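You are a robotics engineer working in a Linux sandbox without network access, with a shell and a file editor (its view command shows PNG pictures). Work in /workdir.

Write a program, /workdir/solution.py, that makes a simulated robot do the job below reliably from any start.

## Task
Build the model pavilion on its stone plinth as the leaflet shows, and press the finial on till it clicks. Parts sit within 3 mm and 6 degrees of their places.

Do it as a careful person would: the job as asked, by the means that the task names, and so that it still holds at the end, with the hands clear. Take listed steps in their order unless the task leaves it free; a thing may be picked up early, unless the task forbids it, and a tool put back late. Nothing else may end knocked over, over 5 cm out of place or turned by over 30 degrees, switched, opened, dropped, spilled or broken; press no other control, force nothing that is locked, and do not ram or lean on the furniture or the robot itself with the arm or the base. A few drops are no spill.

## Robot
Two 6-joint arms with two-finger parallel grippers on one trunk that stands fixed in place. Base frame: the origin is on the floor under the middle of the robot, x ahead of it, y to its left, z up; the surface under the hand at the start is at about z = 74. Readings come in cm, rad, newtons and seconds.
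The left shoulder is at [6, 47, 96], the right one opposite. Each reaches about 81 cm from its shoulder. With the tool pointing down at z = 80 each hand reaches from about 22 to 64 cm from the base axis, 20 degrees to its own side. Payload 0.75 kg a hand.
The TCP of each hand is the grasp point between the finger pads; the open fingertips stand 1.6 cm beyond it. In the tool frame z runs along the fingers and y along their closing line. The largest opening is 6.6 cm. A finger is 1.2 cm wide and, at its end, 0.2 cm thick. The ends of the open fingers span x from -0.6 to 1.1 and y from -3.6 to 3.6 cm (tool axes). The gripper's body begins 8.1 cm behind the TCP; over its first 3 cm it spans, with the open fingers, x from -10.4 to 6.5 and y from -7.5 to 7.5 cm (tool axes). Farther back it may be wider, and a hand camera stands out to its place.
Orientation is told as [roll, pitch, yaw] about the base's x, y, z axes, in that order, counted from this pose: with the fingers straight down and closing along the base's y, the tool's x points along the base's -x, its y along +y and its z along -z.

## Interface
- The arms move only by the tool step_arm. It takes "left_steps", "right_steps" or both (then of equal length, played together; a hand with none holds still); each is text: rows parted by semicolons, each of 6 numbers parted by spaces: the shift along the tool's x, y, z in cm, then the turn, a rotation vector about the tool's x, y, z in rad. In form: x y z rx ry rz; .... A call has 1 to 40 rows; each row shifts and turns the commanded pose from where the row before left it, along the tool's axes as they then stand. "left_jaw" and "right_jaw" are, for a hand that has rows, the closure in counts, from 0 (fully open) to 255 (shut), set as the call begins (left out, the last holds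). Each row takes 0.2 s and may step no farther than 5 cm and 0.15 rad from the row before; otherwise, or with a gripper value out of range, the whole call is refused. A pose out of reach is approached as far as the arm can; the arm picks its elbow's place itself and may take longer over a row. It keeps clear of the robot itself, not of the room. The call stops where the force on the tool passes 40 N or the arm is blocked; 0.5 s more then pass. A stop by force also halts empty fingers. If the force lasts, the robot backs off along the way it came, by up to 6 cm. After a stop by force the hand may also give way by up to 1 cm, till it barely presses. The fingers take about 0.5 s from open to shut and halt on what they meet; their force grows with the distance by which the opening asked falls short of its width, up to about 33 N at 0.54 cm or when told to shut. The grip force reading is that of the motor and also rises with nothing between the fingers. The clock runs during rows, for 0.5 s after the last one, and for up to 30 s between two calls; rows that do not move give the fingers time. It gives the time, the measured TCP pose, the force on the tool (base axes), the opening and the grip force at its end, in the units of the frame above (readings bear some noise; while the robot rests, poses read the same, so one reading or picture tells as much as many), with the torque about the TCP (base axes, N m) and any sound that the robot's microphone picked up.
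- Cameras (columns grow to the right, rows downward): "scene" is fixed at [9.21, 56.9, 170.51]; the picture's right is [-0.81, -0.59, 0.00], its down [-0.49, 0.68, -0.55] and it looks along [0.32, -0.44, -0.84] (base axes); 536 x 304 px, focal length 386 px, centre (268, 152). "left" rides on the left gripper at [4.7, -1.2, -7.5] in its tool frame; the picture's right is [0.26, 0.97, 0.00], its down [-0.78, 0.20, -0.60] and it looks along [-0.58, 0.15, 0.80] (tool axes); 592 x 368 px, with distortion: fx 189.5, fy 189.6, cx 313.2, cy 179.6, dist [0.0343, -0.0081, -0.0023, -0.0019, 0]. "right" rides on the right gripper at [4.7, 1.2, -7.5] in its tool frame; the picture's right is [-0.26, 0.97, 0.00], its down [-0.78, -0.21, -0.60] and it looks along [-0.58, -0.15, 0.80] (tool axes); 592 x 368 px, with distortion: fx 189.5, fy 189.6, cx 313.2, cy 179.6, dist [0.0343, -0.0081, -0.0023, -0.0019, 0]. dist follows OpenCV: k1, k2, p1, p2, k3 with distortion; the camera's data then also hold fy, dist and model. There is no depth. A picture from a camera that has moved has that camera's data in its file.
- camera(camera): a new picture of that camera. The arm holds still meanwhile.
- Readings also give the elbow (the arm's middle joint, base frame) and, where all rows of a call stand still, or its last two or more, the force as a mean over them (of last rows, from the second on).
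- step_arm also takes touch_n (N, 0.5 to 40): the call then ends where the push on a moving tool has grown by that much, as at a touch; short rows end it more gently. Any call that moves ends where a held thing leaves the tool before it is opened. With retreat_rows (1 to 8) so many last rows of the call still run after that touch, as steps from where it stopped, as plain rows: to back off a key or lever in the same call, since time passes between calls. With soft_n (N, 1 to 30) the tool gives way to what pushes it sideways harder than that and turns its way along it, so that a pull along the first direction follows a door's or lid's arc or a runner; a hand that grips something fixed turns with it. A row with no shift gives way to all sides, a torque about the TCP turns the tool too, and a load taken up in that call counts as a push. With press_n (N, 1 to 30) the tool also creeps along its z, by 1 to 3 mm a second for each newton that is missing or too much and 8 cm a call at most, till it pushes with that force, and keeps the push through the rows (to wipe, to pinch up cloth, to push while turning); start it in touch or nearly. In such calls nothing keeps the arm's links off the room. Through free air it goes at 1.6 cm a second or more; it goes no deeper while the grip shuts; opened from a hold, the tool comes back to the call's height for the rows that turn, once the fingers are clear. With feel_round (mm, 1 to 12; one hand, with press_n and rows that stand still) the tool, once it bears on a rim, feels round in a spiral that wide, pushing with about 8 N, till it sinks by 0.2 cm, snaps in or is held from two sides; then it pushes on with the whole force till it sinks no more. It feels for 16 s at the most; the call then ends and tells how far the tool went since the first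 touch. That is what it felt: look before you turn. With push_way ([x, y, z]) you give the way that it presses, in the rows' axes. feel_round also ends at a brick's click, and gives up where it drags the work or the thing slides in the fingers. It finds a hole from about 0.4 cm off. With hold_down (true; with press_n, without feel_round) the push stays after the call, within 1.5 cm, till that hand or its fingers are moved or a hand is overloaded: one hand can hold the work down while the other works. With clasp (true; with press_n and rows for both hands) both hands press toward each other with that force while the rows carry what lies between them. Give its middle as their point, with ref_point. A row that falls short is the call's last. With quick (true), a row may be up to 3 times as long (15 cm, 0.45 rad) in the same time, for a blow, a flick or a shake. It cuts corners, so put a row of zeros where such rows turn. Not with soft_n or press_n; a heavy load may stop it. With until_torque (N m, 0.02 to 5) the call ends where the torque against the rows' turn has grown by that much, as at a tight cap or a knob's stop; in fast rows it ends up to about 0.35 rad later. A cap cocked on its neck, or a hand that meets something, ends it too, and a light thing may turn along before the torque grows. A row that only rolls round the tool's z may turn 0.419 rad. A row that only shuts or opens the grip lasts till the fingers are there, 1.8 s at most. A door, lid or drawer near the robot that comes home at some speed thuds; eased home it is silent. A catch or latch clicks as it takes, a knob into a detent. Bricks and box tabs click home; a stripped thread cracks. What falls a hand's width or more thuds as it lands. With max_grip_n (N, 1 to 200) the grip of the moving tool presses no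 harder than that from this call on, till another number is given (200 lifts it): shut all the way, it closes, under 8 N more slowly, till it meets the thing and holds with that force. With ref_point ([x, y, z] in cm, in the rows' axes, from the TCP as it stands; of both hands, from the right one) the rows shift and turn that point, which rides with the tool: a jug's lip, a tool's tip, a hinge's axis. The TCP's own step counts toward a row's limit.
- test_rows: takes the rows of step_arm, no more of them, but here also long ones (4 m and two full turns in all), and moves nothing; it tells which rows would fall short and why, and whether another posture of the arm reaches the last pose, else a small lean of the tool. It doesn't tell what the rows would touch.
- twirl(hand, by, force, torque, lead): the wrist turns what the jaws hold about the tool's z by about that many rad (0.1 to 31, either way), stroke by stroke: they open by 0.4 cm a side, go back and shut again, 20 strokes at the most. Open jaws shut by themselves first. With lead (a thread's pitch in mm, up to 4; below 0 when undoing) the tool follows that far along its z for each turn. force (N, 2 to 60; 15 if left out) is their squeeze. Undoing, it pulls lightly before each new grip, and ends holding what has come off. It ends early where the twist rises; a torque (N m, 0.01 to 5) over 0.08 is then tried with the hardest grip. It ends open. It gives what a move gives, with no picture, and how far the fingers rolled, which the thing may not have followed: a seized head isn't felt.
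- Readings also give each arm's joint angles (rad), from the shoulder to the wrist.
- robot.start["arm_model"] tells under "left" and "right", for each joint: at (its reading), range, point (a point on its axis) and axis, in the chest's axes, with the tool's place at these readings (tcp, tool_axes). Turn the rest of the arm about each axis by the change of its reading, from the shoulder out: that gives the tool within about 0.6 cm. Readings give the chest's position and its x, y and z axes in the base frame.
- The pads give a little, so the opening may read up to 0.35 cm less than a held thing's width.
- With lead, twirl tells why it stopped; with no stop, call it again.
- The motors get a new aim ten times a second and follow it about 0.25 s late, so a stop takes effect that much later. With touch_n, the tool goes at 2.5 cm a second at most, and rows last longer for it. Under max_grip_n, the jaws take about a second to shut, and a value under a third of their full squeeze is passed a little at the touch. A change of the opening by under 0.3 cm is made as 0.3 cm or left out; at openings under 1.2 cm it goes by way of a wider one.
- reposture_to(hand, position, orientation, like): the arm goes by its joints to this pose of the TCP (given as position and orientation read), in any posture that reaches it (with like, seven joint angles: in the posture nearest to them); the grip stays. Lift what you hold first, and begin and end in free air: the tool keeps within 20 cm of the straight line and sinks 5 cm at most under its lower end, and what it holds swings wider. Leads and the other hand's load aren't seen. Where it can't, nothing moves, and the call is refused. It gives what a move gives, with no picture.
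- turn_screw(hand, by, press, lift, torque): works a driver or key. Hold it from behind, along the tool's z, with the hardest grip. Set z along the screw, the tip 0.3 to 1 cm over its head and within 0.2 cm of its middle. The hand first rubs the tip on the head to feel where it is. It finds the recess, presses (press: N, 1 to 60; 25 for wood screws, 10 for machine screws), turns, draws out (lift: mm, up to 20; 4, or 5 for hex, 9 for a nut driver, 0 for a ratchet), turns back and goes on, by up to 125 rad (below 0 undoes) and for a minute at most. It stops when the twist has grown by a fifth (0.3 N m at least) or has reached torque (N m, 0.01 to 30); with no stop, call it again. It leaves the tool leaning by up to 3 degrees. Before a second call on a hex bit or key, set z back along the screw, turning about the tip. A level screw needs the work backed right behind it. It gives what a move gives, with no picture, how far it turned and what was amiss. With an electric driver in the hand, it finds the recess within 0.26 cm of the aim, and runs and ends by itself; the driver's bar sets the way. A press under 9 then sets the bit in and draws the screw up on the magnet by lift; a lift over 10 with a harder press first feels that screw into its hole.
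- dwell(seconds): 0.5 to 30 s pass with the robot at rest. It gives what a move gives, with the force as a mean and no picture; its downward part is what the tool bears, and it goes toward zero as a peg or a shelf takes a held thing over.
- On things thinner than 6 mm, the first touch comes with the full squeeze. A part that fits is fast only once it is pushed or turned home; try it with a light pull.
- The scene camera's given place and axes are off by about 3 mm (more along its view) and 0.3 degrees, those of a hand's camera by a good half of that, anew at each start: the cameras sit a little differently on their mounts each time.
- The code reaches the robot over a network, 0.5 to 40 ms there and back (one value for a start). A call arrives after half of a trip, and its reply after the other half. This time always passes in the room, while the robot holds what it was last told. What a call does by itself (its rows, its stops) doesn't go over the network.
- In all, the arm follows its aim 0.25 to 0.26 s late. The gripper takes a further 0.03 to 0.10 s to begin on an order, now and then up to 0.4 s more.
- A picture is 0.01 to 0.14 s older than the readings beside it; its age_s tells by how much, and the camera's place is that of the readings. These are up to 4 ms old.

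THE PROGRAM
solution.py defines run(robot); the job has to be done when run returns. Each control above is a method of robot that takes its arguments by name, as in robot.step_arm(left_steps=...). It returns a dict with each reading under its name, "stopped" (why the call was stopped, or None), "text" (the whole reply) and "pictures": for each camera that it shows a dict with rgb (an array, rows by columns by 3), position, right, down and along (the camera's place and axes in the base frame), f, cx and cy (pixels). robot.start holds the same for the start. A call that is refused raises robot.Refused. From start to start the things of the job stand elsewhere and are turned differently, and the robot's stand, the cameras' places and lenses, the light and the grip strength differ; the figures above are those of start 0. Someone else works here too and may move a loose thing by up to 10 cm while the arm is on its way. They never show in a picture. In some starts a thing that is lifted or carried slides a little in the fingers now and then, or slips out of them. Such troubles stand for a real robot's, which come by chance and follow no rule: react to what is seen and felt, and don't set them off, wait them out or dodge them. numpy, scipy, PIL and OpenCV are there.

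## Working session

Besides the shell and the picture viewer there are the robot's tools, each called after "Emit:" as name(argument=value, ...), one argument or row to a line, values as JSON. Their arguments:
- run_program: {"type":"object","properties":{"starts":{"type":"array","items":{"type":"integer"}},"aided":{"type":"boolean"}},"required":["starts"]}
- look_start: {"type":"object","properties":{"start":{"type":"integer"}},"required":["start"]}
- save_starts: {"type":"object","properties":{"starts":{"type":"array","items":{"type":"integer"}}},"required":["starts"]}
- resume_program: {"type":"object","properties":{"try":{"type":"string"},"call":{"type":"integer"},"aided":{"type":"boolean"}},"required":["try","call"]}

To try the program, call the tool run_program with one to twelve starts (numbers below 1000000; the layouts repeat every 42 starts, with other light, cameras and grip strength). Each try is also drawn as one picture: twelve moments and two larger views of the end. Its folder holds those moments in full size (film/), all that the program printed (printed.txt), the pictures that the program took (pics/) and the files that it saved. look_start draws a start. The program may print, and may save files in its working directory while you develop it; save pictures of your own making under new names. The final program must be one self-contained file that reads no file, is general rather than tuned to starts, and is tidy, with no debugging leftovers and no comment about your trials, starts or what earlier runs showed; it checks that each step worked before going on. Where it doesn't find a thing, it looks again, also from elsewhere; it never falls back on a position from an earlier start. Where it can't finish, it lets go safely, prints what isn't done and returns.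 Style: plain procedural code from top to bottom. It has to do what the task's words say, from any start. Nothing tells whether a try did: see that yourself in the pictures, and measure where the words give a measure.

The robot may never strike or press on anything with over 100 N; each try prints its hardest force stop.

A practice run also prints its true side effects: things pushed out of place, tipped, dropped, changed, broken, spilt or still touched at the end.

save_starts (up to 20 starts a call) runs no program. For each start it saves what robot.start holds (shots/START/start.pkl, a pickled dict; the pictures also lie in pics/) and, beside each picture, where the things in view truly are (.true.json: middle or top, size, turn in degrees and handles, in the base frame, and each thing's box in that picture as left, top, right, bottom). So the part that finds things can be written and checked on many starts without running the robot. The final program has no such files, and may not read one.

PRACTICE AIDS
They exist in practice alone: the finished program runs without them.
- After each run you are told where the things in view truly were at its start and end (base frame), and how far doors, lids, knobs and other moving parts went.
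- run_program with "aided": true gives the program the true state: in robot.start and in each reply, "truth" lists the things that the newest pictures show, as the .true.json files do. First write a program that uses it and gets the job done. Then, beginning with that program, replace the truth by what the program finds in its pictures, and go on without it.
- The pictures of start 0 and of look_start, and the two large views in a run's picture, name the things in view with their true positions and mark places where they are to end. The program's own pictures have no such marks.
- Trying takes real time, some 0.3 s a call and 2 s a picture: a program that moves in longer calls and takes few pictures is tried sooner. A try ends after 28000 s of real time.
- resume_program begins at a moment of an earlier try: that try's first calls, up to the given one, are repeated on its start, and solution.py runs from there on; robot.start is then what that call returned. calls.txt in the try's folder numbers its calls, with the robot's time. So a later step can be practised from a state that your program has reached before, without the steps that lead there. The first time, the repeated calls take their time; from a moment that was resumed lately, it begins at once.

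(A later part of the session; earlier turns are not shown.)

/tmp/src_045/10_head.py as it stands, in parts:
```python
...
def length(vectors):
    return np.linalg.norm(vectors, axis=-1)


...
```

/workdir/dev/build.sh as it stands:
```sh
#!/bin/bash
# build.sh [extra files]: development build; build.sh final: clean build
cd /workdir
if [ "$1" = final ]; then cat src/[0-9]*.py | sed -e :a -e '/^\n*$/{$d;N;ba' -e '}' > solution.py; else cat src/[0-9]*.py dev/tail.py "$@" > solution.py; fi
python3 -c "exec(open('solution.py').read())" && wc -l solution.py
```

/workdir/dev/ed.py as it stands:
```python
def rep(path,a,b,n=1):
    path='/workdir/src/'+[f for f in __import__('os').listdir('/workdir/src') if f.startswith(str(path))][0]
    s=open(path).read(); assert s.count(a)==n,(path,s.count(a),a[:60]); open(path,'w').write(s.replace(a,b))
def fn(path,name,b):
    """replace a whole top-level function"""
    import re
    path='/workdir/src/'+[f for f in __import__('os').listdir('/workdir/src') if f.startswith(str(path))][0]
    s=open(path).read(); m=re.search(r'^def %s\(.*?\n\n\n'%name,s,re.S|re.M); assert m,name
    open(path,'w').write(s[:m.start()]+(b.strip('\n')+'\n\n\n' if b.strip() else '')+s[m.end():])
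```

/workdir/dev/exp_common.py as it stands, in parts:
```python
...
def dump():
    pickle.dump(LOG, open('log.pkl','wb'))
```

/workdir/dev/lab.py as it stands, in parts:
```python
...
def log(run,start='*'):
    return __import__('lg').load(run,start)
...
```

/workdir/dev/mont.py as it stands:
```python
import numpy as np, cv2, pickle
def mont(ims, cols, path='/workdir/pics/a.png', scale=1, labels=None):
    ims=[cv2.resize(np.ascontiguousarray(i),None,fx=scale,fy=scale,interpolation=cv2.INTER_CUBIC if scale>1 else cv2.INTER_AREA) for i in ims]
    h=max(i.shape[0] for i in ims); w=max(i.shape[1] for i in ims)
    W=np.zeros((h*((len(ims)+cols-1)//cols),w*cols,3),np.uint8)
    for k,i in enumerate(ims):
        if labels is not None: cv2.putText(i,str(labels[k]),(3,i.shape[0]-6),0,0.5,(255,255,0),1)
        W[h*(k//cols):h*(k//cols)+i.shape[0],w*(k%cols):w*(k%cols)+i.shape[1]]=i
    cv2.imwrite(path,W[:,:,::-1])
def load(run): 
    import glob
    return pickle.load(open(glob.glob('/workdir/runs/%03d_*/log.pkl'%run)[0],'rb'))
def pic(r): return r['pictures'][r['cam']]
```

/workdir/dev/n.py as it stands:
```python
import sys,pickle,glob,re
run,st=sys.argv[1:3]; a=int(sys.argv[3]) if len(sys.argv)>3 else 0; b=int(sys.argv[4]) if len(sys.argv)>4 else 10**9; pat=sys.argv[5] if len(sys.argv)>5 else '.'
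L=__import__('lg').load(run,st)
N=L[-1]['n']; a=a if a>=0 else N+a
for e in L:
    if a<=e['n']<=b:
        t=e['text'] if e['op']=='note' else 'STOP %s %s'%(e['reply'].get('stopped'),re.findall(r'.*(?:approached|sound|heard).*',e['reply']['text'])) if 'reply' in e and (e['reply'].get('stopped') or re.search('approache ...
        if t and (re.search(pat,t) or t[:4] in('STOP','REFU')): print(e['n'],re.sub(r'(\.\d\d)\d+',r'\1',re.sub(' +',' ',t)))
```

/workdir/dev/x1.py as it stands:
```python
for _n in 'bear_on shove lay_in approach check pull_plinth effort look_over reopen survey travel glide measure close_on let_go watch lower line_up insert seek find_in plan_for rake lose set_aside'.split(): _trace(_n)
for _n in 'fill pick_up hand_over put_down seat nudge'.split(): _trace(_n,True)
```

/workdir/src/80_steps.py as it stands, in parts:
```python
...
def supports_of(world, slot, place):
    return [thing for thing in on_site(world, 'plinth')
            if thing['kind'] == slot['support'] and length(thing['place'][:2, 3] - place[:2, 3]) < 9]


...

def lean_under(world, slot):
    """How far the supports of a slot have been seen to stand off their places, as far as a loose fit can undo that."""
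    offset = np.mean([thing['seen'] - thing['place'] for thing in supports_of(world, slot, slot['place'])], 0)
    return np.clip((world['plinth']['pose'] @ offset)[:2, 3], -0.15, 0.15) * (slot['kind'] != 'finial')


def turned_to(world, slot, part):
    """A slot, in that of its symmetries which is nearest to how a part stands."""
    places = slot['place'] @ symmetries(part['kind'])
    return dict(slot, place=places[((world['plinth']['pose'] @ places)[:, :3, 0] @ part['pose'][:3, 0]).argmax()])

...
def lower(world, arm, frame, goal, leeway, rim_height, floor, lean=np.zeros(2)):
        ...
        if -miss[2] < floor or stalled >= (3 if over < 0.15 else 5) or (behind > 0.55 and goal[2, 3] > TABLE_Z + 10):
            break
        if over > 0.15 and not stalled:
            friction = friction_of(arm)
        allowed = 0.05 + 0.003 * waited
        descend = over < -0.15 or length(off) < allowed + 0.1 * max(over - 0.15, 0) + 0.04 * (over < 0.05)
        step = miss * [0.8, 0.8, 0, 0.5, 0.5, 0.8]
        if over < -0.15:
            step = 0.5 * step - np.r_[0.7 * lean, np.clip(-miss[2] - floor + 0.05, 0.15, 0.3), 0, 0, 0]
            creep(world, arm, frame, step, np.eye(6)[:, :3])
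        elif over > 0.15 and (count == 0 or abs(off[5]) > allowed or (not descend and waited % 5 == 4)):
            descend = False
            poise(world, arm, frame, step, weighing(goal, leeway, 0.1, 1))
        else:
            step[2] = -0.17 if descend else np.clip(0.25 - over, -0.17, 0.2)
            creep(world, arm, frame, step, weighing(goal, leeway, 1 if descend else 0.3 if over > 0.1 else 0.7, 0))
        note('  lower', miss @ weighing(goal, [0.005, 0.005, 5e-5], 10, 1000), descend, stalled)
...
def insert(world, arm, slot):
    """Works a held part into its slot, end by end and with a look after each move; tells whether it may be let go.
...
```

```bash
cd /workdir/src && cat 90_run.py; sed -n 150,316p 50_motion.py
```

```text
def open_slots(world, steps):
    """The slots of these steps that are still to be filled, in the leaflet's order and the far ones of each first."""
    base = world['plinth']['pose']
    shoulder = min(SHOULDER.values(), key=lambda point: length(point - base[:3, 3]))
    return [slot for step in steps
            for slot in sorted(step, key=lambda slot: -length((base @ slot['place'])[:3, 3] - shoulder))
            if not any(np.allclose(thing['place'], slot['place']) for thing in on_site(world, 'plinth'))]


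def effort(world, pose):
    """What the whole job would cost, were the plinth in this pose."""
    plinth, total = dict(world['plinth'], pose=pose), 0
    world = dict(world, plinth=plinth, things=[plinth] + without(world['things'], world['plinth']))
    for slot in open_slots(world, STEPS):
        goal, parts = pose @ slot['place'], loose_parts(world, slot['kind'])
        if parts:
            plan = plan_for(world, parts, goal, 0)
            total += min(plan['cost'], 20)
            world['things'] = without(world['things'], plan['part'])
        world['things'].append(dict(make_thing(slot['kind'], goal), site='plinth', place=slot['place']))
    return total


def draw_nearer(world):
    """Draws the plinth a little toward the robot, if that brings its slots within much easier reach."""
    plinth, wanted = world['plinth'], -3.5 * X
    if effort(world, plinth['pose']) < effort(world, shift(wanted) @ plinth['pose']) + 6:
        return
    for hand in HANDS * 2:
        way = unit((SHOULDER[hand] - plinth['pose'][:3, 3]) * [1, 1, 0])
        if wanted @ way > 0.8 and (among(plinth, world['things']) or seek(world, plinth)):
            wanted = wanted - pull_plinth(world, world['arms'][hand], way, wanted @ way)


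def look_over(world, kinds):
    """Measures the pavilion from all sides, and parts of these kinds more freely; gives those not seen in their places.

    Once covered, beams and lantern show poorly, and are told by the roofs that rest on them.
    """
    base, parts = world['plinth'], on_site(world, 'plinth')[1:]
    if not parts:
        return []
    views, amiss = close_views(world, (middle_of(base) + middle_of(parts[-1])) / 2, 20, 28), []
    fit(views, site_groups(world, 'plinth'), world['things'], NEAR_SPANS[2:], 4 * VIEW_SLACK)

    def share_of(part):
        good, count = tally(views, [part], world['things'])
        return (good + 10) / (count + 10)

    for part in parts:
        fresh, share, pose = part['kind'] in kinds, share_of(part), part['pose']
        if fresh:
            fit(views, [([part], LET_GO)], world['things'], NEAR_SPANS[1:], np.zeros(6))
            if share_of(part) < share + 0.05:
                part['pose'] = pose
        part['seen'] = inverse(base['pose']) @ part['pose']
        offset = part['seen'] - part['place']
        lift = np.abs(carry(offset, part['shape']['points'])[:, 2]).max() * fresh
        note('  inspect', part['kind'], share, 10 * offset[:3, 3], 10 * lift)
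        if (fresh or part['kind'] not in ('beam', 'lantern')) and (share < 0.3 or max(length(offset[:3, 3]), lift) > HOME):
            amiss.append(part)
    return amiss


def reopen(world, part):
    """Frees a seated part's slot again, and the slots over it, if a closer search shows where the part is."""
    lose(world, part)
    if seek(world, part):
        for thing in on_site(world, 'plinth'):
            if thing is part or thing['place'][2, 3] > part['place'][2, 3] + 1:
                del thing['site']
    else:
        world['lost'], world['things'] = without(world['lost'], part), world['things'] + [part]


def make_world(robot):
    arms = {hand: {'hand': hand, 'errors': np.zeros(18), 'drift': np.eye(4), 'sag': np.zeros(6), 'held': None,
                   'lag': USUAL_LAG, 'doubt': (0.3 * USUAL_LAG[:, None, None]) ** 2 * np.eye(2),
                   'grip': None, 'lens': lens(robot.start['pictures'][hand])} for hand in HANDS}
    world = {'robot': robot, 'arms': arms, 'things': [], 'lost': [], 'random': np.random.default_rng(0)}
    take_readings(world, robot.start)
    for arm in arms.values():
        arm['command'] = forward(arm['joints'])
    return world


def build(world):
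    """Builds as far as it can; gives what is not seen in place.

    A storey is looked over when it is done, and when one of its parts will not go in.
    """
    for thing in world['lost']:
        seek(world, thing)
    draw_nearer(world)
    for steps in STEPS[:3], STEPS[3:5], *([step] for step in STEPS[5:]):
        kinds, repairs = [step[0]['kind'] for step in steps], 0
        for attempt in range(6):
            all(fill(world, slot, attempt) for slot in open_slots(world, steps))
            amiss = look_over(world, kinds)
            faulty = [part for part in amiss if part['kind'] in kinds and repairs < 2]
            repairs += bool(faulty)
            for part in faulty:
                reopen(world, part)
            if not open_slots(world, steps):
                break
        else:
            return amiss + open_slots(world, STEPS)
    return amiss


def withdraw(world):
    """Empties the hands and takes them clear of the work."""
    for arm in world['arms'].values():
        if arm['held']:
            with contextlib.suppress(Slipped):
                set_aside(world, arm)
    for arm in world['arms'].values():
        with contextlib.suppress(Slipped):
            park(world, arm)


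def run(robot):
    world = make_world(robot)
    if any(survey(world, offset) for offset in (0, 0.15, -0.12)):
        left = [each['kind'] for each in build(world)]
        print('Not done. Not seen in place: ' + ', '.join(left) if left else 'The pavilion is built.')
    else:
        print('Not done: the plinth was not found, so nothing has been built.')
    withdraw(world)
    """Postures ever farther out of the way: first higher up, then drawn in."""
    raised = joints_for(arm, shift(np.outer([4, 9, 15], Z)) @ tool_pose(arm, joints))
    drawn = joints + np.outer([0.12, 0.25, 0.4, 0.65, 1], (DRAWN_IN - joints) * [0, 1, 1, 0, 0, 0])
    easy = (strain(raised) < strain(joints) + 1) & (np.abs(raised - joints).max(1) < 1)
    return np.vstack([joints, np.where(easy[:, None], raised, drawn[:3]), drawn[3:]])


def route(world, arm, goal):
    """Postures on a way to goal that goes as far out of the way as needed; None if no way has room enough.

    Where none of the plain ways has all the room that is wanted, the best one is bent at random to gain more.
    """
    things, ends = surroundings(world, arm), np.array([arm['joints'], goal])
    end_room, end_places = arm_room(arm, ends, things, 3), tool_pose(arm, ends)[:, :3, 3]

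    def lack(postures):
        path = path_through(postures, 0.5)
        away = length(tool_pose(arm, path)[:, None, :3, 3] - end_places)
        wanted = np.minimum(2.9, (end_room - 0.3 + 0.15 * away).min(1))
        return np.linalg.norm(np.maximum(wanted - arm_room(arm, path, things, 3), 0) / np.maximum(wanted, 1), 6)

    leaving, arriving, best, least = retreats(arm, ends[0]), retreats(arm, goal), None, np.inf
    plain = sorted(itertools.product(range(len(leaving)), repeat=2), key=length)
    for count in range(len(plain) + 250):
        if count < len(plain):
            way = np.r_[np.linspace(ends[0], leaving[plain[count][0]], 3), np.linspace(arriving[plain[count][1]], goal, 3)]
        else:
            way, k = best.copy(), 1 + count % 4
            way[k] = np.clip(way[k] + world['random'].normal(0, 0.07 * np.repeat([1, 3], 3)), LOWEST, HIGHEST)
        if (lacking := lack(way)) < least - 0.005:
            best, least = way, lacking
        if least < 0.001 * (count + 1):
            break
    return best if least < 0.7 else None


def travel(world, arm, goal, opening=None, alone=True):
    """Moves an arm by its joints to a posture; if it is to be alone, the other arm first makes way unless it holds a part."""
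    if alone and not other_arm(world, arm)['held']:
        park(world, other_arm(world, arm))
    postures = route(world, arm, goal)
    if postures is None:
        return False
    anchor(world, arm)
    arm['drift'] = np.eye(4)
    lag = np.clip((goal - path_through(postures)[-3]) / 0.01, -1, 1) * arm['lag']
    commands = [backward(arm['command'])] + [joints + usual_sag(joints) + lag for joints in postures[1:]]
    friction = friction_of(arm)
    if not play(world, arm, forward(path_through(commands)), 2, opening):
        return False
    arm.update(friction, sag=usual_sag(goal) + 0.7 * (goal - arm['joints']))
    return True


def glide(world, arm, goal, tolerance=0.5, opening=None):
    """Moves a tool along a straight line to a pose, and corrects it unless it is held up; tells whether it got there."""
    friction = friction_of(arm)
    for _ in range(6):
        here = tool_pose(arm)
        step = difference(goal, here)
        count = int(max(length(step[:3]) / 0.6, length(step[3:]) / 0.05)) + 1
        path = joints_for(arm, np.array([nudged(here, step * (k + 1) / count) for k in range(count)]))
        lead = arm['sag'] + np.clip((path[-1] - arm['joints']) / 0.002, -1, 1) * arm['lag']
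        if not play(world, arm, forward(path + lead), 1, opening):
            return False
        miss = length(difference(goal, tool_pose(arm)) * [1, 1, 1, 5, 5, 5])
        if miss < tolerance:
            break
        if arm['force'] > 24 or length((forward(arm['joints'] + arm['sag']) - forward(arm['joints']))[:3, 3]) > 3.5:
            ease_off(world, arm, friction)
            break
    return miss < tolerance + 0.2


def joint_effects(arm, frame):
    """For each joint: the step that a frame riding on the tool makes as it turns."""
    here, *moved = tool_pose(arm, arm['joints'] + 1e-4 * np.eye(7, 6, -1)) @ frame
    return np.array([difference(pose, here) for pose in moved]) / 1e-4


def poise(world, arm, frame, step, weights):
    """Moves a frame by a small step with the wrist alone, and leaves the other joints slack, ready to go down."""
    effects = joint_effects(arm, frame)[3:] @ weights
    turns = np.r_[0, 0, 0, np.linalg.solve(effects @ effects.T + 4 * np.eye(3), effects @ (step @ weights))]
    ways = np.clip(turns / 0.003, -1, 1) + [0, 0.6, 0.2, 0, 0, 0]
    return play(world, arm, [forward(arm['joints'] + turns + arm['sag'] + ways * arm['lag'])])


def creep(world, arm, frame, step, weights):
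    """Moves a frame by a small step, as nearly as a mere shift of the command can.

    A turn of the command scatters far more than a shift. So the shift is chosen whose outcome,
    with each joint's friction and scatter, comes nearest to the step by these weights.
    """
    draws = world['random'].normal(size=(10, 1, 6)) * 1.3 * SCATTER
    best, effects = arm['command'], joint_effects(arm, frame)
    for reach in 0.5, 0.2, 0.07:
        commands = shift(world['random'].uniform(-reach, reach, (600, 3))) @ best
        leads = backward(commands) - arm['joints'] - arm['sag'] + np.r_[draws, -draws]
        misses = ((leads - np.clip(leads, -arm['lag'], arm['lag'])) @ effects - step) @ weights
        best = commands[(length(misses.mean(0)) ** 2 + 0.2 * misses[..., :2].var(0).sum(1)).argmin()]
    return play(world, arm, [best])


def ease_off(world, arm, friction, rows=1):
    """Takes the load off an arm that may have touched something, and puts back what was known of its friction."""
    arm.update(friction)
    slack = arm['joints'] + arm['sag']
    play(world, arm, forward(np.linspace(backward(arm['command']), slack, rows + 1)[1:]))


def shove(world, arm, frame, shifts, forces):
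    """Moves a frame riding on the tool through these shifts from where it is, bearing on with these forces."""
    friction, effects = friction_of(arm), joint_effects(arm, frame)
    turns = shifts @ inverse(effects)[:3]
    leads = turns + np.clip(turns / 0.002, -1, 1) * arm['lag'] + forces @ effects[:, :3].T / STIFFNESS
    play(world, arm, forward(arm['joints'] + arm['sag'] + leads), 1)
    ease_off(world, arm, friction)


def bear_on(world, arm, frame, way, distance):
    """Forces a frame riding on the tool one way, ever harder, till it has gone that far, strays or a held part clicks."""
    friction, start = friction_of(arm), tool_pose(arm) @ frame
    force, gone, trim = 4, 0.0, np.zeros(6)
    while force < 38 and gone < distance and 'clicked' not in (arm['held'] or ()):
        astray, effects = difference(shift(gone * way) @ start, tool_pose(arm) @ frame), joint_effects(arm, frame)
        turns = astray @ inverse(effects)
        trim += 0.5 * turns
        lead = friction['sag'] + turns + trim + force * effects[:, :3] @ way / STIFFNESS
        if length(astray[:3]) > 0.8 or not play(world, arm, [forward(arm['joints'] + lead)], 1):
            break
        before, gone = gone, (tool_pose(arm) @ frame - start)[:3, 3] @ way
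        note('  press', force, gone, astray * [10, 10, 10, 1000, 1000, 1000])
        force += 3 * (gone - before < 0.25)
    ease_off(world, arm, friction, 5)


def park(world, arm):
    if np.abs(arm['joints'] - DRAWN_IN).max() > 0.1:
        travel(world, arm, DRAWN_IN, alone=False)


def view_from(world, arm, joints):
    """What is known of a hand camera's view before its picture is taken."""
    view = dict(arm['lens'], pose=tool_pose(arm, joints) @ camera_mount(arm['hand'], arm['errors']))
    return dict(view, hand=arm['hand'], joints=joints, blind=silhouette(view, arm_things(arm, joints)[:2]),
                blockers=arm_things(other_arm(world, arm)))


def look(world, arm):
    picture = world['robot'].camera(camera=arm['hand'])['pictures'][arm['hand']]
    return view_from(world, arm, arm['joints']) | colours_in(picture)


def vantages(world, arm, target, near, far, things):
    """Postures, clear of things, from which a hand's camera sees target at a distance between near and far."""
    draw = world['random'].uniform([-2, 0, -2.2, -0.5, -0.6, near], [2, 1.6, 2.2, 0.5, -0.35, far], (1200, 6))
    heading, tilt, twist, across, down, distance = draw.T
    toward = target - SHOULDER[arm['hand']]
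    tools = spin(Z, np.arctan2(toward[1], toward[0]) + heading) @ spin(Y, np.pi - tilt) @ spin(Z, twist)
    rays = unit(np.c_[across, down, np.ones(len(draw))]) * distance[:, None]
    tools[:, :3, 3] = target - carry(tools @ CAMERA_MOUNT[arm['hand']], rays[:, None])[:, 0]
    joints = joints_for(arm, tools[(tools @ CAMERA_MOUNT[arm['hand']])[:, 2, 3] - target[2] > 0.35 * distance])
    joints = joints[strain(joints) < 1.2]
    return joints[arm_room(arm, joints, things, 3) > 2.5]
```

```bash
cd /workdir/dev && cat > ax5.py <<'E'
"""seen offsets (mm, base axes) by stage"""
exec(open('lab.py').read())
import collections
np.set_printoptions(precision=1)
A=collections.defaultdict(dict)
for run in sys.argv[1:]:
  for d in sorted(glob.glob('/workdir/runs/%s_start*'%run)):
    st=int(d.split('start')[-1]); L=log(run,st); key=(int(run),st)
    for i,e in enumerate(L):
        if e['op']=='camera': W=e['world']
        if e['op']=='note' and e['text'].startswith('  inspect') or e['op']=='note' and e['text'].strip().startswith('inspect'):
            m=re.match(r'\s*inspect ([a-z ]+) [\d.]+ \[(.*?)\]',e['text'])
            if m and m[1] in('large roof','lantern','small roof','finial'):
                o=W['plinth']['pose'][:2,:2]@np.array(m[2].split(),float)[:2]
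                A[m[1],'3 first inspect'].setdefault(key,o); A[m[1],'4 last inspect'][key]=o
        if e['op']!='fit': continue
        w=e['world']; p=w['things'][e['part']]; held=any(a['held'] is p for a in w['arms'].values())
        o=10*(p['pose']-w['plinth']['pose'])[:2,3]
        if length(o)<6 and p['kind'] in('large roof','lantern','small roof','finial'):
            A[p['kind'],'1 in hand' if held else '2 let go'][key]=o
    S=pickle.load(open('/tmp/ax3_%d_%s.pkl'%key,'rb')); P=Tb=None
    for s in S:
        if isinstance(s,str): stage=s; continue
        for t in s:
            if t['name']=='stone plinth': P=t
            if t['name']=='model table': Tb=t
        if not P: continue
        y=np.radians(P['yaw']); c=np.array(P['centre'][:2])+1.1*np.array([-np.sin(y),np.cos(y)])
        if Tb: c=(c+Tb['centre'][:2])/2
        for t in s:
            o=10*(t['centre'][:2]-c); n={'large pavilion roof':'large roof','pavilion lantern':'lantern','small pavilion roof':'small roof','roof finial':'finial'}.get(t['name'])
            if n and length(o)<8 and t['centre'][2]>80:
                A[n,'6 true end'][key]=o
                if stage=='insert '+n: A[n,'5 true set'][key]=o
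pickle.dump(dict(A),open('/tmp/ax5.pkl','wb'))
np.set_printoptions(precision=2)
for k in sorted(A):
    T=A[k[0],'6 true end' if k[1][0] in '46' else '5 true set']; ks=[q for q in A[k] if q in T]
    v=np.array([A[k][q] for q in ks]); t=np.array([T[q] for q in ks])
    print('%-12s %-16s'%k,len(v),v.mean(0),v.std(0),'less truth',(v-t).mean(0),(v-t).std(0))
E
python3 ax5.py 034 035 036 037 041 042 045
```

```text
finial       1 in hand        29 [0.76 0.69] [1.14 1.54] less truth [-0.35  0.7 ] [1.25 1.49]
finial       2 let go         28 [0.55 0.29] [0.87 1.07] less truth [-0.56  0.38] [1.07 1.08]
finial       3 first inspect  18 [ 0.2  -0.09] [0.64 0.96] less truth [-0.77 -0.1 ] [0.59 0.73]
finial       4 last inspect   18 [ 0.2  -0.09] [0.64 0.96] less truth [-0.77 -0.1 ] [0.59 0.73]
finial       5 true set       29 [ 1.11 -0.01] [0.81 1.13] less truth [0. 0.] [0. 0.]
finial       6 true end       29 [ 1.11 -0.01] [0.81 1.13] less truth [0. 0.] [0. 0.]
lantern      1 in hand        72 [0.85 0.8 ] [0.97 1.42] less truth [-0.08  0.87] [0.91 1.19]
lantern      2 let go         72 [0.68 0.7 ] [0.87 1.28] less truth [-0.25  0.77] [0.81 1.06]
lantern      3 first inspect  40 [ 0.58 -0.06] [0.5  0.72] less truth [-0.35 -0.04] [0.51 0.38]
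lantern      4 last inspect   41 [0.89 0.02] [2.03 0.81] less truth [-0.14 -0.01] [2.19 0.6 ]
lantern      5 true set       72 [ 0.93 -0.07] [0.67 0.78] less truth [0. 0.] [0. 0.]
lantern      6 true end       73 [1.06 0.13] [0.65 0.9 ] less truth [0. 0.] [0. 0.]
large roof   1 in hand        73 [0.64 0.32] [0.82 1.17] less truth [-0.17  0.48] [0.71 1.  ]
large roof   2 let go         73 [0.49 0.61] [1.23 1.67] less truth [-0.33  0.77] [1.25 1.5 ]
large roof   3 first inspect  41 [ 0.37 -0.26] [0.66 0.74] less truth [-0.49 -0.17] [0.46 0.43]
large roof   4 last inspect   41 [ 0.71 -0.14] [2.51 0.76] less truth [-0.15 -0.07] [2.5  0.41]
large roof   5 true set       73 [ 0.82 -0.16] [0.68 0.82] less truth [0. 0.] [0. 0.]
large roof   6 true end       73 [ 0.86 -0.12] [0.67 0.78] less truth [0. 0.] [0. 0.]
small roof   1 in hand        72 [0.5  0.76] [1.18 1.33] less truth [-0.27  0.77] [0.89 1.27]
small roof   2 let go         72 [0.43 0.62] [1.02 1.26] less truth [-0.35  0.63] [0.83 1.26]
small roof   3 first inspect  40 [ 0.41 -0.05] [0.59 0.65] less truth [-0.35 -0.06] [0.5  0.49]
small roof   4 last inspect   41 [0.68 0.07] [1.29 0.86] less truth [-0.5  -0.18] [0.77 0.63]
small roof   5 true set       72 [ 0.77 -0.01] [0.8  0.83] less truth [0. 0.] [0. 0.]
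small roof   6 true end       73 [1.19 0.28] [0.89 1.11] less truth [0. 0.] [0. 0.]
```

```bash
cd /workdir/dev && python3 - <<'E'
import pickle,numpy as np
np.set_printoptions(precision=2,suppress=True)
A=pickle.load(open('/tmp/ax5.pkl','rb'))
for lo,hi in (('large roof','lantern'),('lantern','small roof')):
    S=A[lo,'3 first inspect']; ks=[k for k in S if k in A[hi,'5 true set'] and k in A[hi,'3 first inspect']]
    s=np.array([S[k] for k in ks]); d=np.array([A[hi,'5 true set'][k]-A[lo,'5 true set'][k] for k in ks]); e=np.array([A[hi,'3 first inspect'][k]-S[k] for k in ks])
    for a in 0,1:
        print(hi,a,'true',np.polyfit(s[:,a],d[:,a],1),d[:,a].std().round(2),'seen',np.polyfit(s[:,a],e[:,a],1),e[:,a].std().round(2))
for n in 'large roof','lantern','small roof':
    ks=[k for k in A[n,'5 true set'] if k in A[n,'6 true end']]
    d=np.array([A[n,'6 true end'][k]-A[n,'5 true set'][k] for k in ks]); print(n,'end - set',d.mean(0),d.std(0))
ks=[k for k in A['finial','6 true end'] if k in A['small roof','6 true end']]
d=np.array([A['finial','6 true end'][k]-A['small roof','6 true end'][k] for k in ks]); print(d.mean(0),d.std(0))
E
python3 n.py 045 140 | grep -v trial | awk '/lantern/{f=1} f' | grep -A42 -m1 'watch.*lantern' | cut -c1-150
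```

```text
lantern 0 true [-0.32  0.2 ] 0.61 seen [-0.59  0.42] 0.57
lantern 1 true [-0.07  0.06] 0.57 seen [-0.18  0.16] 0.4
small roof 0 true [ 0.1  -0.23] 0.77 seen [-0.47  0.1 ] 0.58
small roof 1 true [-0.41  0.  ] 0.76 seen [-0.44 -0.02] 0.6
large roof end - set [0.04 0.04] [0.39 0.44]
lantern end - set [0.15 0.2 ] [0.54 0.64]
small roof end - set [0.36 0.26] [0.63 0.77]
[0. 0.] [0. 0.]
886 watch[884] right ([1] .) lantern@ -> True 2.6s
888 measure[886] -> [0.82 0.67 0.8 ] 1.2s
888  height 1.96 [-0.06 -0.57 19.39 -7.26 8.38 11.82]
888  insert 1 False 0. [ 0.27 -0.51 -19.39 -10.74 2.78 -11.82]
889  lower [ 0.27 -0.51 -19.39 -10.74 2.78 -11.82] False 0
890  lower [ -0.22 0.11 -18.65 -6.82 6.77 -9.84] True 0
891  lower [ -0.22 0.11 -19.15 -6.82 6.77 -9.81] True 1
892  lower [ -0.33 1.12 -18.45 -6.78 6.76 -7.80] True 0
893  lower [ -0.33 1.12 -18.45 -6.78 6.76 -7.80] True 1
894  lower [ -0.50 1.03 -16.85 -6.81 6.76 -9.90] False 0
895  lower [ -0.43 0.09 -15.35 -10.71 6.77 -10.05] True 0
896  lower [ -0.31 0.50 -14.55 -8.77 6.77 -10.56] True 0
897  lower [ 0.51 0.35 -13.94 -8.77 6.77 -8.60] True 0
898  lower [ 0.29 -0.02 -12.04 -8.73 6.75 -6.72] True 0
899  lower [ 0.35 -0.45 -10.04 -8.73 6.74 -6.86] False 0
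900  lower [ 0.38 -0.23 -10.04 -6.77 6.73 -6.33] True 0.
901  lower [ 0.40 0.76 -8.73 -6.78 6.73 -6.36] False 0
902  lower [ 0.49 0.70 -11.44 -8.67 6.73 -2.71] False 0.
903  lower [ 0.40 -0.34 -11.15 -11.49 6.73 3.96] True 0.
904  lower [ 0.21 -0.22 -8.26 -15.40 6.76 2.78] True 0
905  lower [ 0.02 -0.13 -6.17 -19.25 6.79 5.66] True 0
906  lower [ 0.09 -0.39 -2.98 -17.27 4.74 7.01] True 0
907  lower [ -0.69 -0.24 -1.18 -15.28 4.7 7.42] True 0
908 lower[888] right [0.04 0.04 0.02] 0.80 0.06 [0.15 0.04] -> None 0.1s
910 measure[908] -> [0.93 0.66 0.77] 1.9s
910  height 0.07 [-0.42 0.15 0.39 -7.18 14.99 -7.73]
910 insert[886] right lantern@ -> True 3.2s
912 glide[911] right -> True 0.0s
913 glide[912] right -> True 0.0s
913 let_go[910] right 5.82 -> None 0.0s
915 measure[913] -> [0.8 0.66 0.59] 3.3s
915 check[913] lantern@[38.2 -8.3 90.3] lantern@ -> None 3.3s
915 seat[879] right lantern@ -> None 9.3s
915  height 0.05 [-0.28 0.56 0.47 0.10 4.99 -4.33]
915 fill[870] lantern@ -> True 9.6s
917 travel[915] right [ 0. -0.35 1.75 0. 1.45 0. ] -> True 0.0s
919 travel[915] left [-1.21 0.22 1.78 0.57 0.53 -2.64] 6.60 -> True 0.0s
922 travel[920] left [-1.6 0.96 0.89 1.17 1.62 -0.49] 6.60 -> True 0.0s
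925 travel[923] left [-1.26 0.28 2.34 2.57 0.89 1.62] 6.60 -> True 0.0s
929 travel[926] left [ 0. -0.35 1.75 0. 1.45 0. ] -> True 0.0s
931 travel[926] right [ 0.82 0.5 1.05 -0.08 1.58 -2.79] 6.60 -> True 0.0s
934 travel[932] right [ 1.64 0.46 1.9 -1.27 1.62 1.02] 6.60 -> True 0.0s
938 travel[935] right [0.69 0.05 2.57 2.8 0.77 1.53] 6.60 -> True 0.1s
```

```bash
cd /workdir/dev && cat > /tmp/e.py <<'E'
from ed import *
fn(80,'lean_under','''def lean_under(world, slot):
    """How far a loosely fitting part on top of the columns is likely to end off its place.

    That is as far as its supports have been seen to stand off theirs, and as the arm drifts outward while it sinks.
    """
    if slot['support'] == 'plinth' or slot['kind'] == 'finial':
        return np.zeros(2)
    offset = np.mean([thing['seen'] - thing['place'] for thing in supports_of(world, slot, slot['place'])], 0)
    return np.clip((world['plinth']['pose'] @ offset)[:2, 3] + [0.04, 0], -0.15, 0.15)
''')
rep(80,"step = 0.5 * step - np.r_[0.7 * lean, ","step = 0.5 * step - np.r_[1.1 * lean, ")
E
python3 -c "import sys; sys.path.insert(0,'.'); exec(open('/tmp/e.py').read())"; grep -n "fill" dry.py; sed -n 1,150p ../src/50_motion.py
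```

```text
48:wrap('fill',lambda w,s:OUT.append(' %s%d:'%(s['kind'][:2],w['robot'].n)),lambda r,*a:OUT.append('' if r else 'FAIL'))
# ---------------------------------------------------------------- moving

LOWEST = np.array([-1.9, -1.5, 0.5, -2.85, 0.3, -2.9])
HIGHEST = np.array([1.9, 1.19, 2.9, 2.85, 2.1, 2.9])
EASY_MARGIN = np.array([0.3, 0.3, 0.7, 1.0, 0.4, 0.5])
DRAWN_IN = np.array([0.0, -0.35, 1.75, 0.0, 1.45, 0.0])
USUAL_LAG = np.array([0.005, 0.012, 0.009, 0.0025, 0.0025, 0.006])
STIFFNESS = np.array([43, 265, 227, 78, 37, 10.4]) * 100  # N cm / rad
SCATTER = np.array([0.001, 0.0017, 0.0025, 0.001, 0.0015, 0.001])


class Slipped(Exception):
    """A part has left the fingers."""


def strain(joints, grace=0.0):
    """How near postures are to the joints' limits; infinite where they are beyond them by more than grace."""
    margin = np.minimum(joints - LOWEST, HIGHEST - joints) / EASY_MARGIN
    return np.where(margin.min(-1) < -grace, np.inf, (np.maximum(1 - margin, 0) ** 2).sum(-1))


def other_arm(world, arm):
    return world['arms'][OTHER[arm['hand']]]


def surroundings(world, arm):
    """All that an arm and what it holds may meet."""
    return [ROOM] + without(world['things'], arm['held']) + arm_things(other_arm(world, arm))


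def hand_room(tools, opening, things, far=5.0):
    centres, radii = hand_balls(opening)
    return np.minimum((gaps(carry(tools, centres), things, far + radii) - radii).min(-1), far)


def arm_room(arm, joints, things, far=5.0):
    """The least gap between things and an arm with its load, for a stack of postures."""
    tools = tool_pose(arm, joints)
    forearm = carry(elbow_pose(arm, joints), np.outer([10, 18, 25], Z))
    room = np.minimum(hand_room(tools, arm['width'], things, far), gaps(forearm, things, far + 4).min(-1) - 4)
    if arm['held']:
        room = np.minimum(room, gaps(carry(tools @ arm['grip'], arm['held']['shape']['probes']), things, far).min(-1))
    return room


def take_readings(world, reply):
    """Notes where the arms and the parts in their hands are, and whether such a part is heard to click."""
    for hand, arm in world['arms'].items():
        pose = shift(reply[hand + '_position'] - SHOULDER[hand])
        pose[:3, :3] = Rotation.from_euler('xyz', reply[hand + '_orientation']).as_matrix() * [-1, 1, -1]
        arm.update(joints=backward(pose), width=reply[hand + '_width'], angles=reply[hand + '_joint angles'],
                   force=length(reply[hand + '_ft_force']))
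        if arm['held']:
            arm['held']['pose'] = tool_pose(arm) @ arm['grip']
            if re.search('heard.*(click|snap)', reply['text']):
                arm['held']['clicked'] = True


def lose(world, part):
    """Notes that a part is not where it was thought to be."""
    world['things'] = without(world['things'], part)
    world['lost'] = without(world['lost'], part) + [part]
    if part.get('site') == 'rack':
        del part['site']
    for arm in world['arms'].values():
        if arm['held'] is part:
            arm['held'] = None
            raise Slipped


def play(world, arm, poses, still=0, opening=None):
    """Sends an arm's command through poses, told relative to its shoulder; tells whether all rows ran."""
    hand, poses = arm['hand'], list(poses) or [arm['command']]
    poses += poses[-1:] * still
    jaw = {} if opening is None else {hand + '_jaw': int(np.clip(255 * (1 - opening / WIDE_OPEN), 0, 255))}
    for first in range(0, len(poses), 40):
        rows, before = [], dict(arm)
        for pose in poses[first:first + 40]:
            step = difference(inverse(arm['command']) @ pose, np.eye(4))
            step /= max(1, length(step[:3]) / 4.9, length(step[3:]) / 0.148)
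            row = np.r_[step[:3].round(2), step[3:].round(3)]
            arm['command'] = arm['command'] @ nudged(np.eye(4), row)
            rows.append(' '.join(f'{value:.3f}' for value in row))
        reply = world['robot'].step_arm(**{hand + '_steps': '; '.join(rows)}, **jaw)
        take_readings(world, reply)
        halted = reply['stopped'] or 'approached as far as' in reply['text']
        if halted:
            arm['command'], arm['sag'] = forward(arm['joints']), usual_sag(arm['joints'])
        for holder in world['arms'].values():
            if holder['held'] and holder['width'] < 0.15:
                lose(world, holder['held'])
        if halted:
            return False
        learn_friction(arm, before)
    return True


def learn_friction(arm, before):
    """Learns from a move how far the command must lead each joint: by sag, and by lag either way to move it."""
    step = difference(arm['command'], before['command'])
    upset = 4 * (length(step[3:]) > 0.004) + 0.5 * length(step[:3]) + 10 * length(step[3:])
    doubt = arm['doubt'] + SCATTER[:, None, None] ** 2 * np.diag([upset, 0.02 * upset])
    lead, moved = backward(arm['command']) - arm['joints'] - arm['sag'], arm['joints'] - before['joints']
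    sure = np.delete(np.not_equal(arm['angles'], before['angles']), 2) & (np.abs(moved) > 0.7 * SCATTER)
    way = np.where(sure, np.sign(moved), np.sign(lead) * (np.abs(lead) > arm['lag']))
    rows = np.c_[np.abs(way), way]
    spread = np.einsum('jab,jb->ja', doubt, rows)
    gain = spread / ((spread * rows).sum(1) + SCATTER ** 2)[:, None]
    surprise = lead + way * (SCATTER * ~sure - arm['lag'])
    arm.update(sag=arm['sag'] + gain[:, 0] * surprise, doubt=doubt - gain[:, :, None] * spread[:, None],
               lag=np.clip(arm['lag'] + gain[:, 1] * surprise, 0.5 * USUAL_LAG, 1.8 * USUAL_LAG))


def friction_of(arm):
    """What has been learnt of an arm's joints, to be put back after moves that would teach it wrongly."""
    return {name: arm[name] for name in ('sag', 'lag', 'doubt')}


def usual_sag(joints):
    """How far the command has to lead the joints to bear the arm's weight."""
    return np.array([0, -0.009 * (np.sin(joints[1] + ELBOW_OFFSET) + np.sin(joints[1] + joints[2])), -0.005, 0, 0, 0])


def anchor(world, arm):
    """Tells the robot the commanded pose outright, since rows only add to it."""
    pose = shift(SHOULDER[arm['hand']]) @ arm['command']
    orientation = Rotation.from_matrix(pose[:3, :3] * [-1, 1, -1]).as_euler('xyz')
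    try:
        take_readings(world, world['robot'].reposture_to(hand=arm['hand'], position=pose[:3, 3].tolist(),
                                                         orientation=orientation.tolist(), like=arm['angles']))
    except world['robot'].Refused:
        pass


def path_through(postures, pace=1.0):
    """Postures along straight lines between these, spaced so that each makes one row, and closer at both ends."""
    fine = np.vstack([np.linspace(a, b, 30) for a, b in zip(postures, postures[1:])])
    tools = forward(fine)
    turns = Rotation.from_matrix(tools[:, :3, :3])
    effort = np.max([length(np.diff(tools[:, :3, 3], axis=0)) / 4, (turns[1:] * turns[:-1].inv()).magnitude() / 0.135,
                     np.abs(np.diff(fine, axis=0)).max(1) / 0.16], 0)
    done = np.r_[0, np.cumsum(effort + 1e-9)]
    count = int(done[-1] / pace) + 4
    paces = np.minimum(np.minimum(np.arange(count), np.arange(count)[::-1]) + 1, 3)
    marks = done[-1] * np.cumsum(paces) / paces.sum()
    return np.stack([np.interp(marks, done, joint) for joint in fine.T], 1)


def retreats(arm, joints):
    """Postures ever farther out of the way: first higher up, then drawn in."""
```

```bash
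cd /workdir/dev && sed -i "s/wrap('fill',lambda w,s:/wrap('fill',lambda w,s,a:/" dry.py && timeout 400 python3 dry.py 23 2>&1 | tail -5; ./build.sh dev/x1.py; ls -la ../solution.py
```

```text
23  ta1:pavi. ra40:pavssi. ra86:phavssi. ra149:phavsi. co208:pavi. co249:phavi. co309:pavi. co351:phavi.k co440:k co465: be490:phavi. be548:phavi. be606:pavvsi.n be669:kkkkkkkkkFAIL be784:kkkkkkkkkFAIL be899:kkkkkkkkkFAIL be1014:kkkkkkkkkFAIL be1127:kkkkkkkkkFAIL be1242:kkkkkkkkkFAIL 1359 [0. 0.] 154s
2403 solution.py
-rw-r--r-- 1 agent agent 125092 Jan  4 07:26 ../solution.py
```

```bash
cd /workdir/dev && cat dry.py | cut -c1-260; sed -n 95,168p ../src/70_grasps.py
```

```text
"""dry.py starts: the whole job on a kinematic robot, without pictures"""
exec(open('/workdir/dev/lab.py').read())
class Sim:
    Refused=ValueError
    def __init__(s,w):
        s.w=w; s.g=np.random.default_rng(0); s.lag=np.array([5.5,13,10,2.5,2.5,6.5])*1e-3; s.n=0
        s.q={h:DRAWN_IN.copy() for h in HANDS}; s.c={h:forward(DRAWN_IN) for h in HANDS}; s.o={h:6.6 for h in HANDS}; s.width=0
    def r(s):
        o={'stopped':None,'text':s.__dict__.pop('text','')}; s.n+=1
        for h in HANDS:
            T=forward(s.q[h]); o|={h+'_position':T[:3,3]+SHOULDER[h],h+'_orientation':Rotation.from_matrix(T[:3,:3]*[-1,1,-1]).as_euler('xyz'),h+'_width':s.o[h],h+'_ft_force':[0,0,0],h+'_joint angles':list(np.insert((s.q[h]/.00153).round(),2,0))}
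        return o
    def reposture_to(s,**k): return s.r()
    def camera(s,camera): s.n+=1; return {'pictures':{camera:{'rgb':np.zeros((368,592,3),np.uint8)}}}
    def step_arm(s,**k):
        h='left' if 'left_steps' in k else 'right'
        if h+'_jaw' in k: s.o[h]=max(6.6*(1-k[h+'_jaw']/255),s.width)
        for r in k[h+'_steps'].split(';'):
            r=np.array(r.split(),float); assert length(r[:3])<5 and length(r[3:])<.15
            s.c[h]=s.c[h]@nudged(np.eye(4),r); a=backward(nudged(s.c[h],np.r_[s.g.normal(0,.02,3),0,0,0]))-usual_sag(s.q[h])*1.2; s.q[h]=np.clip(s.q[h],a-s.lag,a+s.lag)
        return s.r()
OUT=[]
def wrap(name,pre=None,post=None):
    f=G[name]
    def g(*a,**k):
        if pre: pre(*a)
        r=f(*a,**k)
        if post: post(r,*a)
        return r
    G[name]=g
def note(*a): a[0]=='  wall' and OUT.append('(%.1f %d %d)'%a[1:])
def measure(w,arms,groups,vs):
    w['robot'].n+=len(arms); p=groups[0][0][0]
    if groups[0][1] is LET_GO: p['pose']=p['true']
    return np.ones(1+len(arms))
def seek(w,lost):
    OUT.append('k'); w['lost'],w['things']=without(w['lost'],lost),w['things']+[lost]; return True
def pre_check(w,p,slot):
    g=goal_of(w,slot); p['true']=g
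    if p['kind']=='railing' and not p['nudges'] and w['random'].uniform()<.5: p['true']=g@shift([.4,0,.4])@spin(Y,-.095)
wrap('check',pre_check)
wrap('close_on',lambda w,a,p,g:setattr(w['robot'],'width',float(width_in(p['kind'],g))-.09),lambda r,w,*a:setattr(w['robot'],'width',0))
wrap('pull_plinth',lambda w,*a:setattr(w['robot'],'width',2.26),lambda r,w,*a:setattr(w['robot'],'width',0))
wrap('bear_on',lambda w,*a:setattr(w['robot'],'text','heard: snap'))
for n,c in {'pick_up':'p','hand_over':'h','put_down':'d','set_aside':'A','seat':'.','lower':'v','lay_in':'s','pull_plinth':'u','approach':'a','insert':'i'}.items(): wrap(n,None,lambda r,*a,c=c:OUT.append(c.upper() if r is False else c))
wrap('nudge',None,lambda r,w,p,s:OUT.append('n' if r else 'N'*(touch_for(w,turned_to(w,s,p),p) is not None)))
wrap('travel',None,lambda r,*a:OUT.append('T'*(not r)))
wrap('fill',lambda w,s,a:OUT.append(' %s%d:'%(s['kind'][:2],w['robot'].n)),lambda r,*a:OUT.append('' if r else 'FAIL'))
_s=shove
def shove(w,a,f,s,forces): _s(w,a,f,s,0*forces)
_m=look_over
def look_over(w,k): return _m(w,k)[:1]
for st in map(int,sys.argv[1:]):
    w=layout(st); w['plinth']['place']=UPRIGHT; upgrade(w); w['robot']=Sim(w); OUT.clear(); t=time.time(); P=w['plinth']['pose']; w.setdefault('lost',[])
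    for h,a in w['arms'].items(): a.update(command=forward(DRAWN_IN),sag=np.zeros(6),lag=USUAL_LAG,doubt=(0.3*USUAL_LAG[:,None,None])**2*np.eye(2),fixed=False,held=None,drift=np.eye(4))
    take_readings(w,w['robot'].r()); build(w); withdraw(w)
    print(st,''.join(OUT),w['robot'].n,(w['plinth']['pose']-P)[:2,3],'%.0fs'%(time.time()-t),flush=True)
    cameras = grasps @ CAMERA_MOUNT[arm['hand']]
    camera_gap = gaps(cameras[:, :3, 3], [make_thing(kind, UPRIGHT)])
    foot_row = project(dict(arm['lens'], pose=np.eye(4)), inverse(cameras)[:, :3, 3])[0][:, 1]
    return (3 * hold_costs(arm, kind, goal @ symmetries(kind)[:, None], grasps, things, grace)
            + wobble(grasps) + 0.2 * (6 - camera_gap) + 1.3 * ramp(-foot_row, -30, 60))


def meeting_costs(kind, grasp):
    """For each symmetry and grasp of a part: how near a second hand comes to the one that holds it."""
    own, radii = hand_balls(opening_for(kind, grasp))
    theirs = carry(symmetries(kind)[:, None] @ grasps_of(kind), hand_balls(opening_for(kind, grasps_of(kind)))[0])
    room = np.array([(cdist(each.reshape(-1, 3), carry(grasp, own)) - radii).min(1) for each in theirs])
    room = (room.reshape(theirs.shape[:-1]) - radii).min(-1)
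    cost = HANDOVER_COST * (1 if kind in ('railing', 'column', 'beam') else 3)
    return np.where(room > 0.6, cost + 0.5 * ramp(-room, -2.5, -0.6), np.inf)


@functools.cache
def handover_costs(kind):
    return np.array([meeting_costs(kind, grasp).min(0) for grasp in grasps_of(kind)])


def stops_for(world, kind, turns, things):
    """Poses on free parts of the table in which a part, resting in these ways, can be put down."""
    spots = np.array([[x, y, TABLE_Z + 1] for x in range(22, 62, 2) for y in range(-50, 51, 2)], float)
    stops = []
    for rest in rests(kind, turns):
        reach = length(carry(rest, SHAPES[kind]['points'])[:, :2]).max()
        room = np.minimum(gaps(spots, without(things, ROOM), 25), gaps(spots + 8 * Z, [ROOM], 25) + reach / 2) - reach
        room = np.minimum(room, spots[:, 0] - world['front'] - reach / 2 - 3)
        cramped = 100 * (room < 1) + 3 * np.maximum(5 - room, 0)
        chosen = [spots[(length(spots[:, :2] - wish) + cramped).argmin()] for wish in ([33, 0], [46, 28], [46, -28])]
        count = PINCHES[kind][1] if abs(rest[2, 2]) > 0.9 else 1
        yaws = spin(Z, np.arange(0, 2 * np.pi / count - 0.01, np.pi / 6))
        stops += [shift(spot * [1, 1, 0]) @ yaw @ rest for spot in chosen for yaw in yaws]
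    return np.array(stops)


def plan_for(world, parts, goal, whim):
    """The cheapest way to get one of these parts to its goal; whim is a random cost that varies the choice.

    'onward' tells for each hand and grasp what the rest of the way costs, and 'stops' with 'stop costs'
    the same for poses on the table. Handovers and stops are only weighed where they may pay.
    """
    parts = [part for part in parts if part['kind'] == 'beam' and part['pose'][2, 2] * goal[2, 2] > 0.5] or parts
    kind, arms = parts[0]['kind'], world['arms']
    grasps = grasps_of(kind)
    variants = symmetries(kind)[:, None] @ grasps
    things = [ROOM] + without(world['things'], *parts[:len(parts) == 1])
    onward = {hand: place_costs(arms[hand], kind, goal, grasps, things).min(0) for hand in HANDS}
    picks = [(part, hand, pick_costs(world, arms[hand], part, variants) + world['random'].uniform(0, whim, variants.shape[:2]))
             for part in parts for hand in HANDS]
    plan = {'onward': onward, 'stops': np.zeros((0, 4, 4)), 'stop costs': np.zeros(0)}
    for bound in HANDOVER_COST + min(costs.min() for costs in onward.values()) + 0.3, 2 * STOP_COST, GRACE_COST:
        part, hand, costs = min(((part, hand, costs + onward[hand]) for part, hand, costs in picks),
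                                key=lambda pick: pick[2].min())
        plan.update(part=part, arm=arms[hand], grasp=variants.reshape(-1, 4, 4)[costs.argmin()], cost=costs.min())
        if plan['cost'] < bound:
            return plan
        if bound == 2 * STOP_COST:
            turns = [shift(-goal[:3, 3]) @ goal]
            turns += [turn for turn in RESTING[kind][1:] if turn[2, 2] > part['pose'][2, 2] - 0.4]
            plan['stops'] = stops_for(world, kind, turns, things)
            holds = {hand: np.array([hold_costs(arms[hand], kind, stop, variants, things).min(0) for stop in plan['stops']])
                     for hand in HANDS}
        for hand in HANDS * 2:
            if len(plan['stops']):
                plan['stop costs'] = (STOP_COST * (3 if kind in ('railing', 'column') else 1)
                                      + np.min([holds[each] + onward[each] for each in HANDS], (0, 2)))
                onward[hand] = np.minimum(onward[hand], (holds[hand] + plan['stop costs'][:, None]).min(0))
            onward[hand] = np.minimum(onward[hand], (handover_costs(kind) + onward[OTHER[hand]]).min(1))
    return plan
```

```bash
cd /workdir/dev && sed -i 's/^def look_over(w,k): return _m(w,k)\[:1\]/def look_over(w,k): return _m(w,k)[:0]\nwrap("plan_for",None,lambda r,w,*a:OUT.append("" if r["cost"]<50 else "[inf %s %s]"%(r["part"]["pose"][:3,3].round(1),[round(float(c.min()),1) for c in r["onward"].values()])))/' dry.py && timeout 400 python3 dry.py 23 2>&1 | tail -5 | cut -c1-700
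```

```text
23 [inf [65.5 24.  75.4] [0.7, 0.0]][inf [65.5 24.  75.4] [0.3, 0.0]] ta1:pavi. ra40:pavssi. ra86:phavssi. ra149:phavsi. co208:pavi. co249:phavi. co309:pavi. co351:phavi. be440:phavi. be497:phavi. be553:pavvsi.n be622:[inf [65.5 24.  75.4] [0.7, 0.0]]k[inf [65.5 24.  75.4] [0.7, 0.0]]k[inf [65.5 24.  75.4] [0.7, 0.0]]k[inf [65.5 24.  75.4] [0.7, 0.0]]k[inf [65.5 24.  75.4] [0.7, 0.0]]k[inf [65.5 24.  75.4] [0.7, 0.0]]k[inf [65.5 24.  75.4] [0.7, 0.0]]k[inf [65.5 24.  75.4] [0.7, 0.0]]k[inf [65.5 24.  75.4] [0.7, 0.0]]kFAIL be740:[inf [65.5 24.  75.4] [0.7, 0.0]]k[inf [65.5 24.  75.4] [0.7, 0.0]]k[inf [65.5 24.  75.4] [0.7, 0.0]]k[inf [65.5 24.  75.4] [0.7, 0.0]]k[inf [65.5 24.  75.4] [0.7, 0
```

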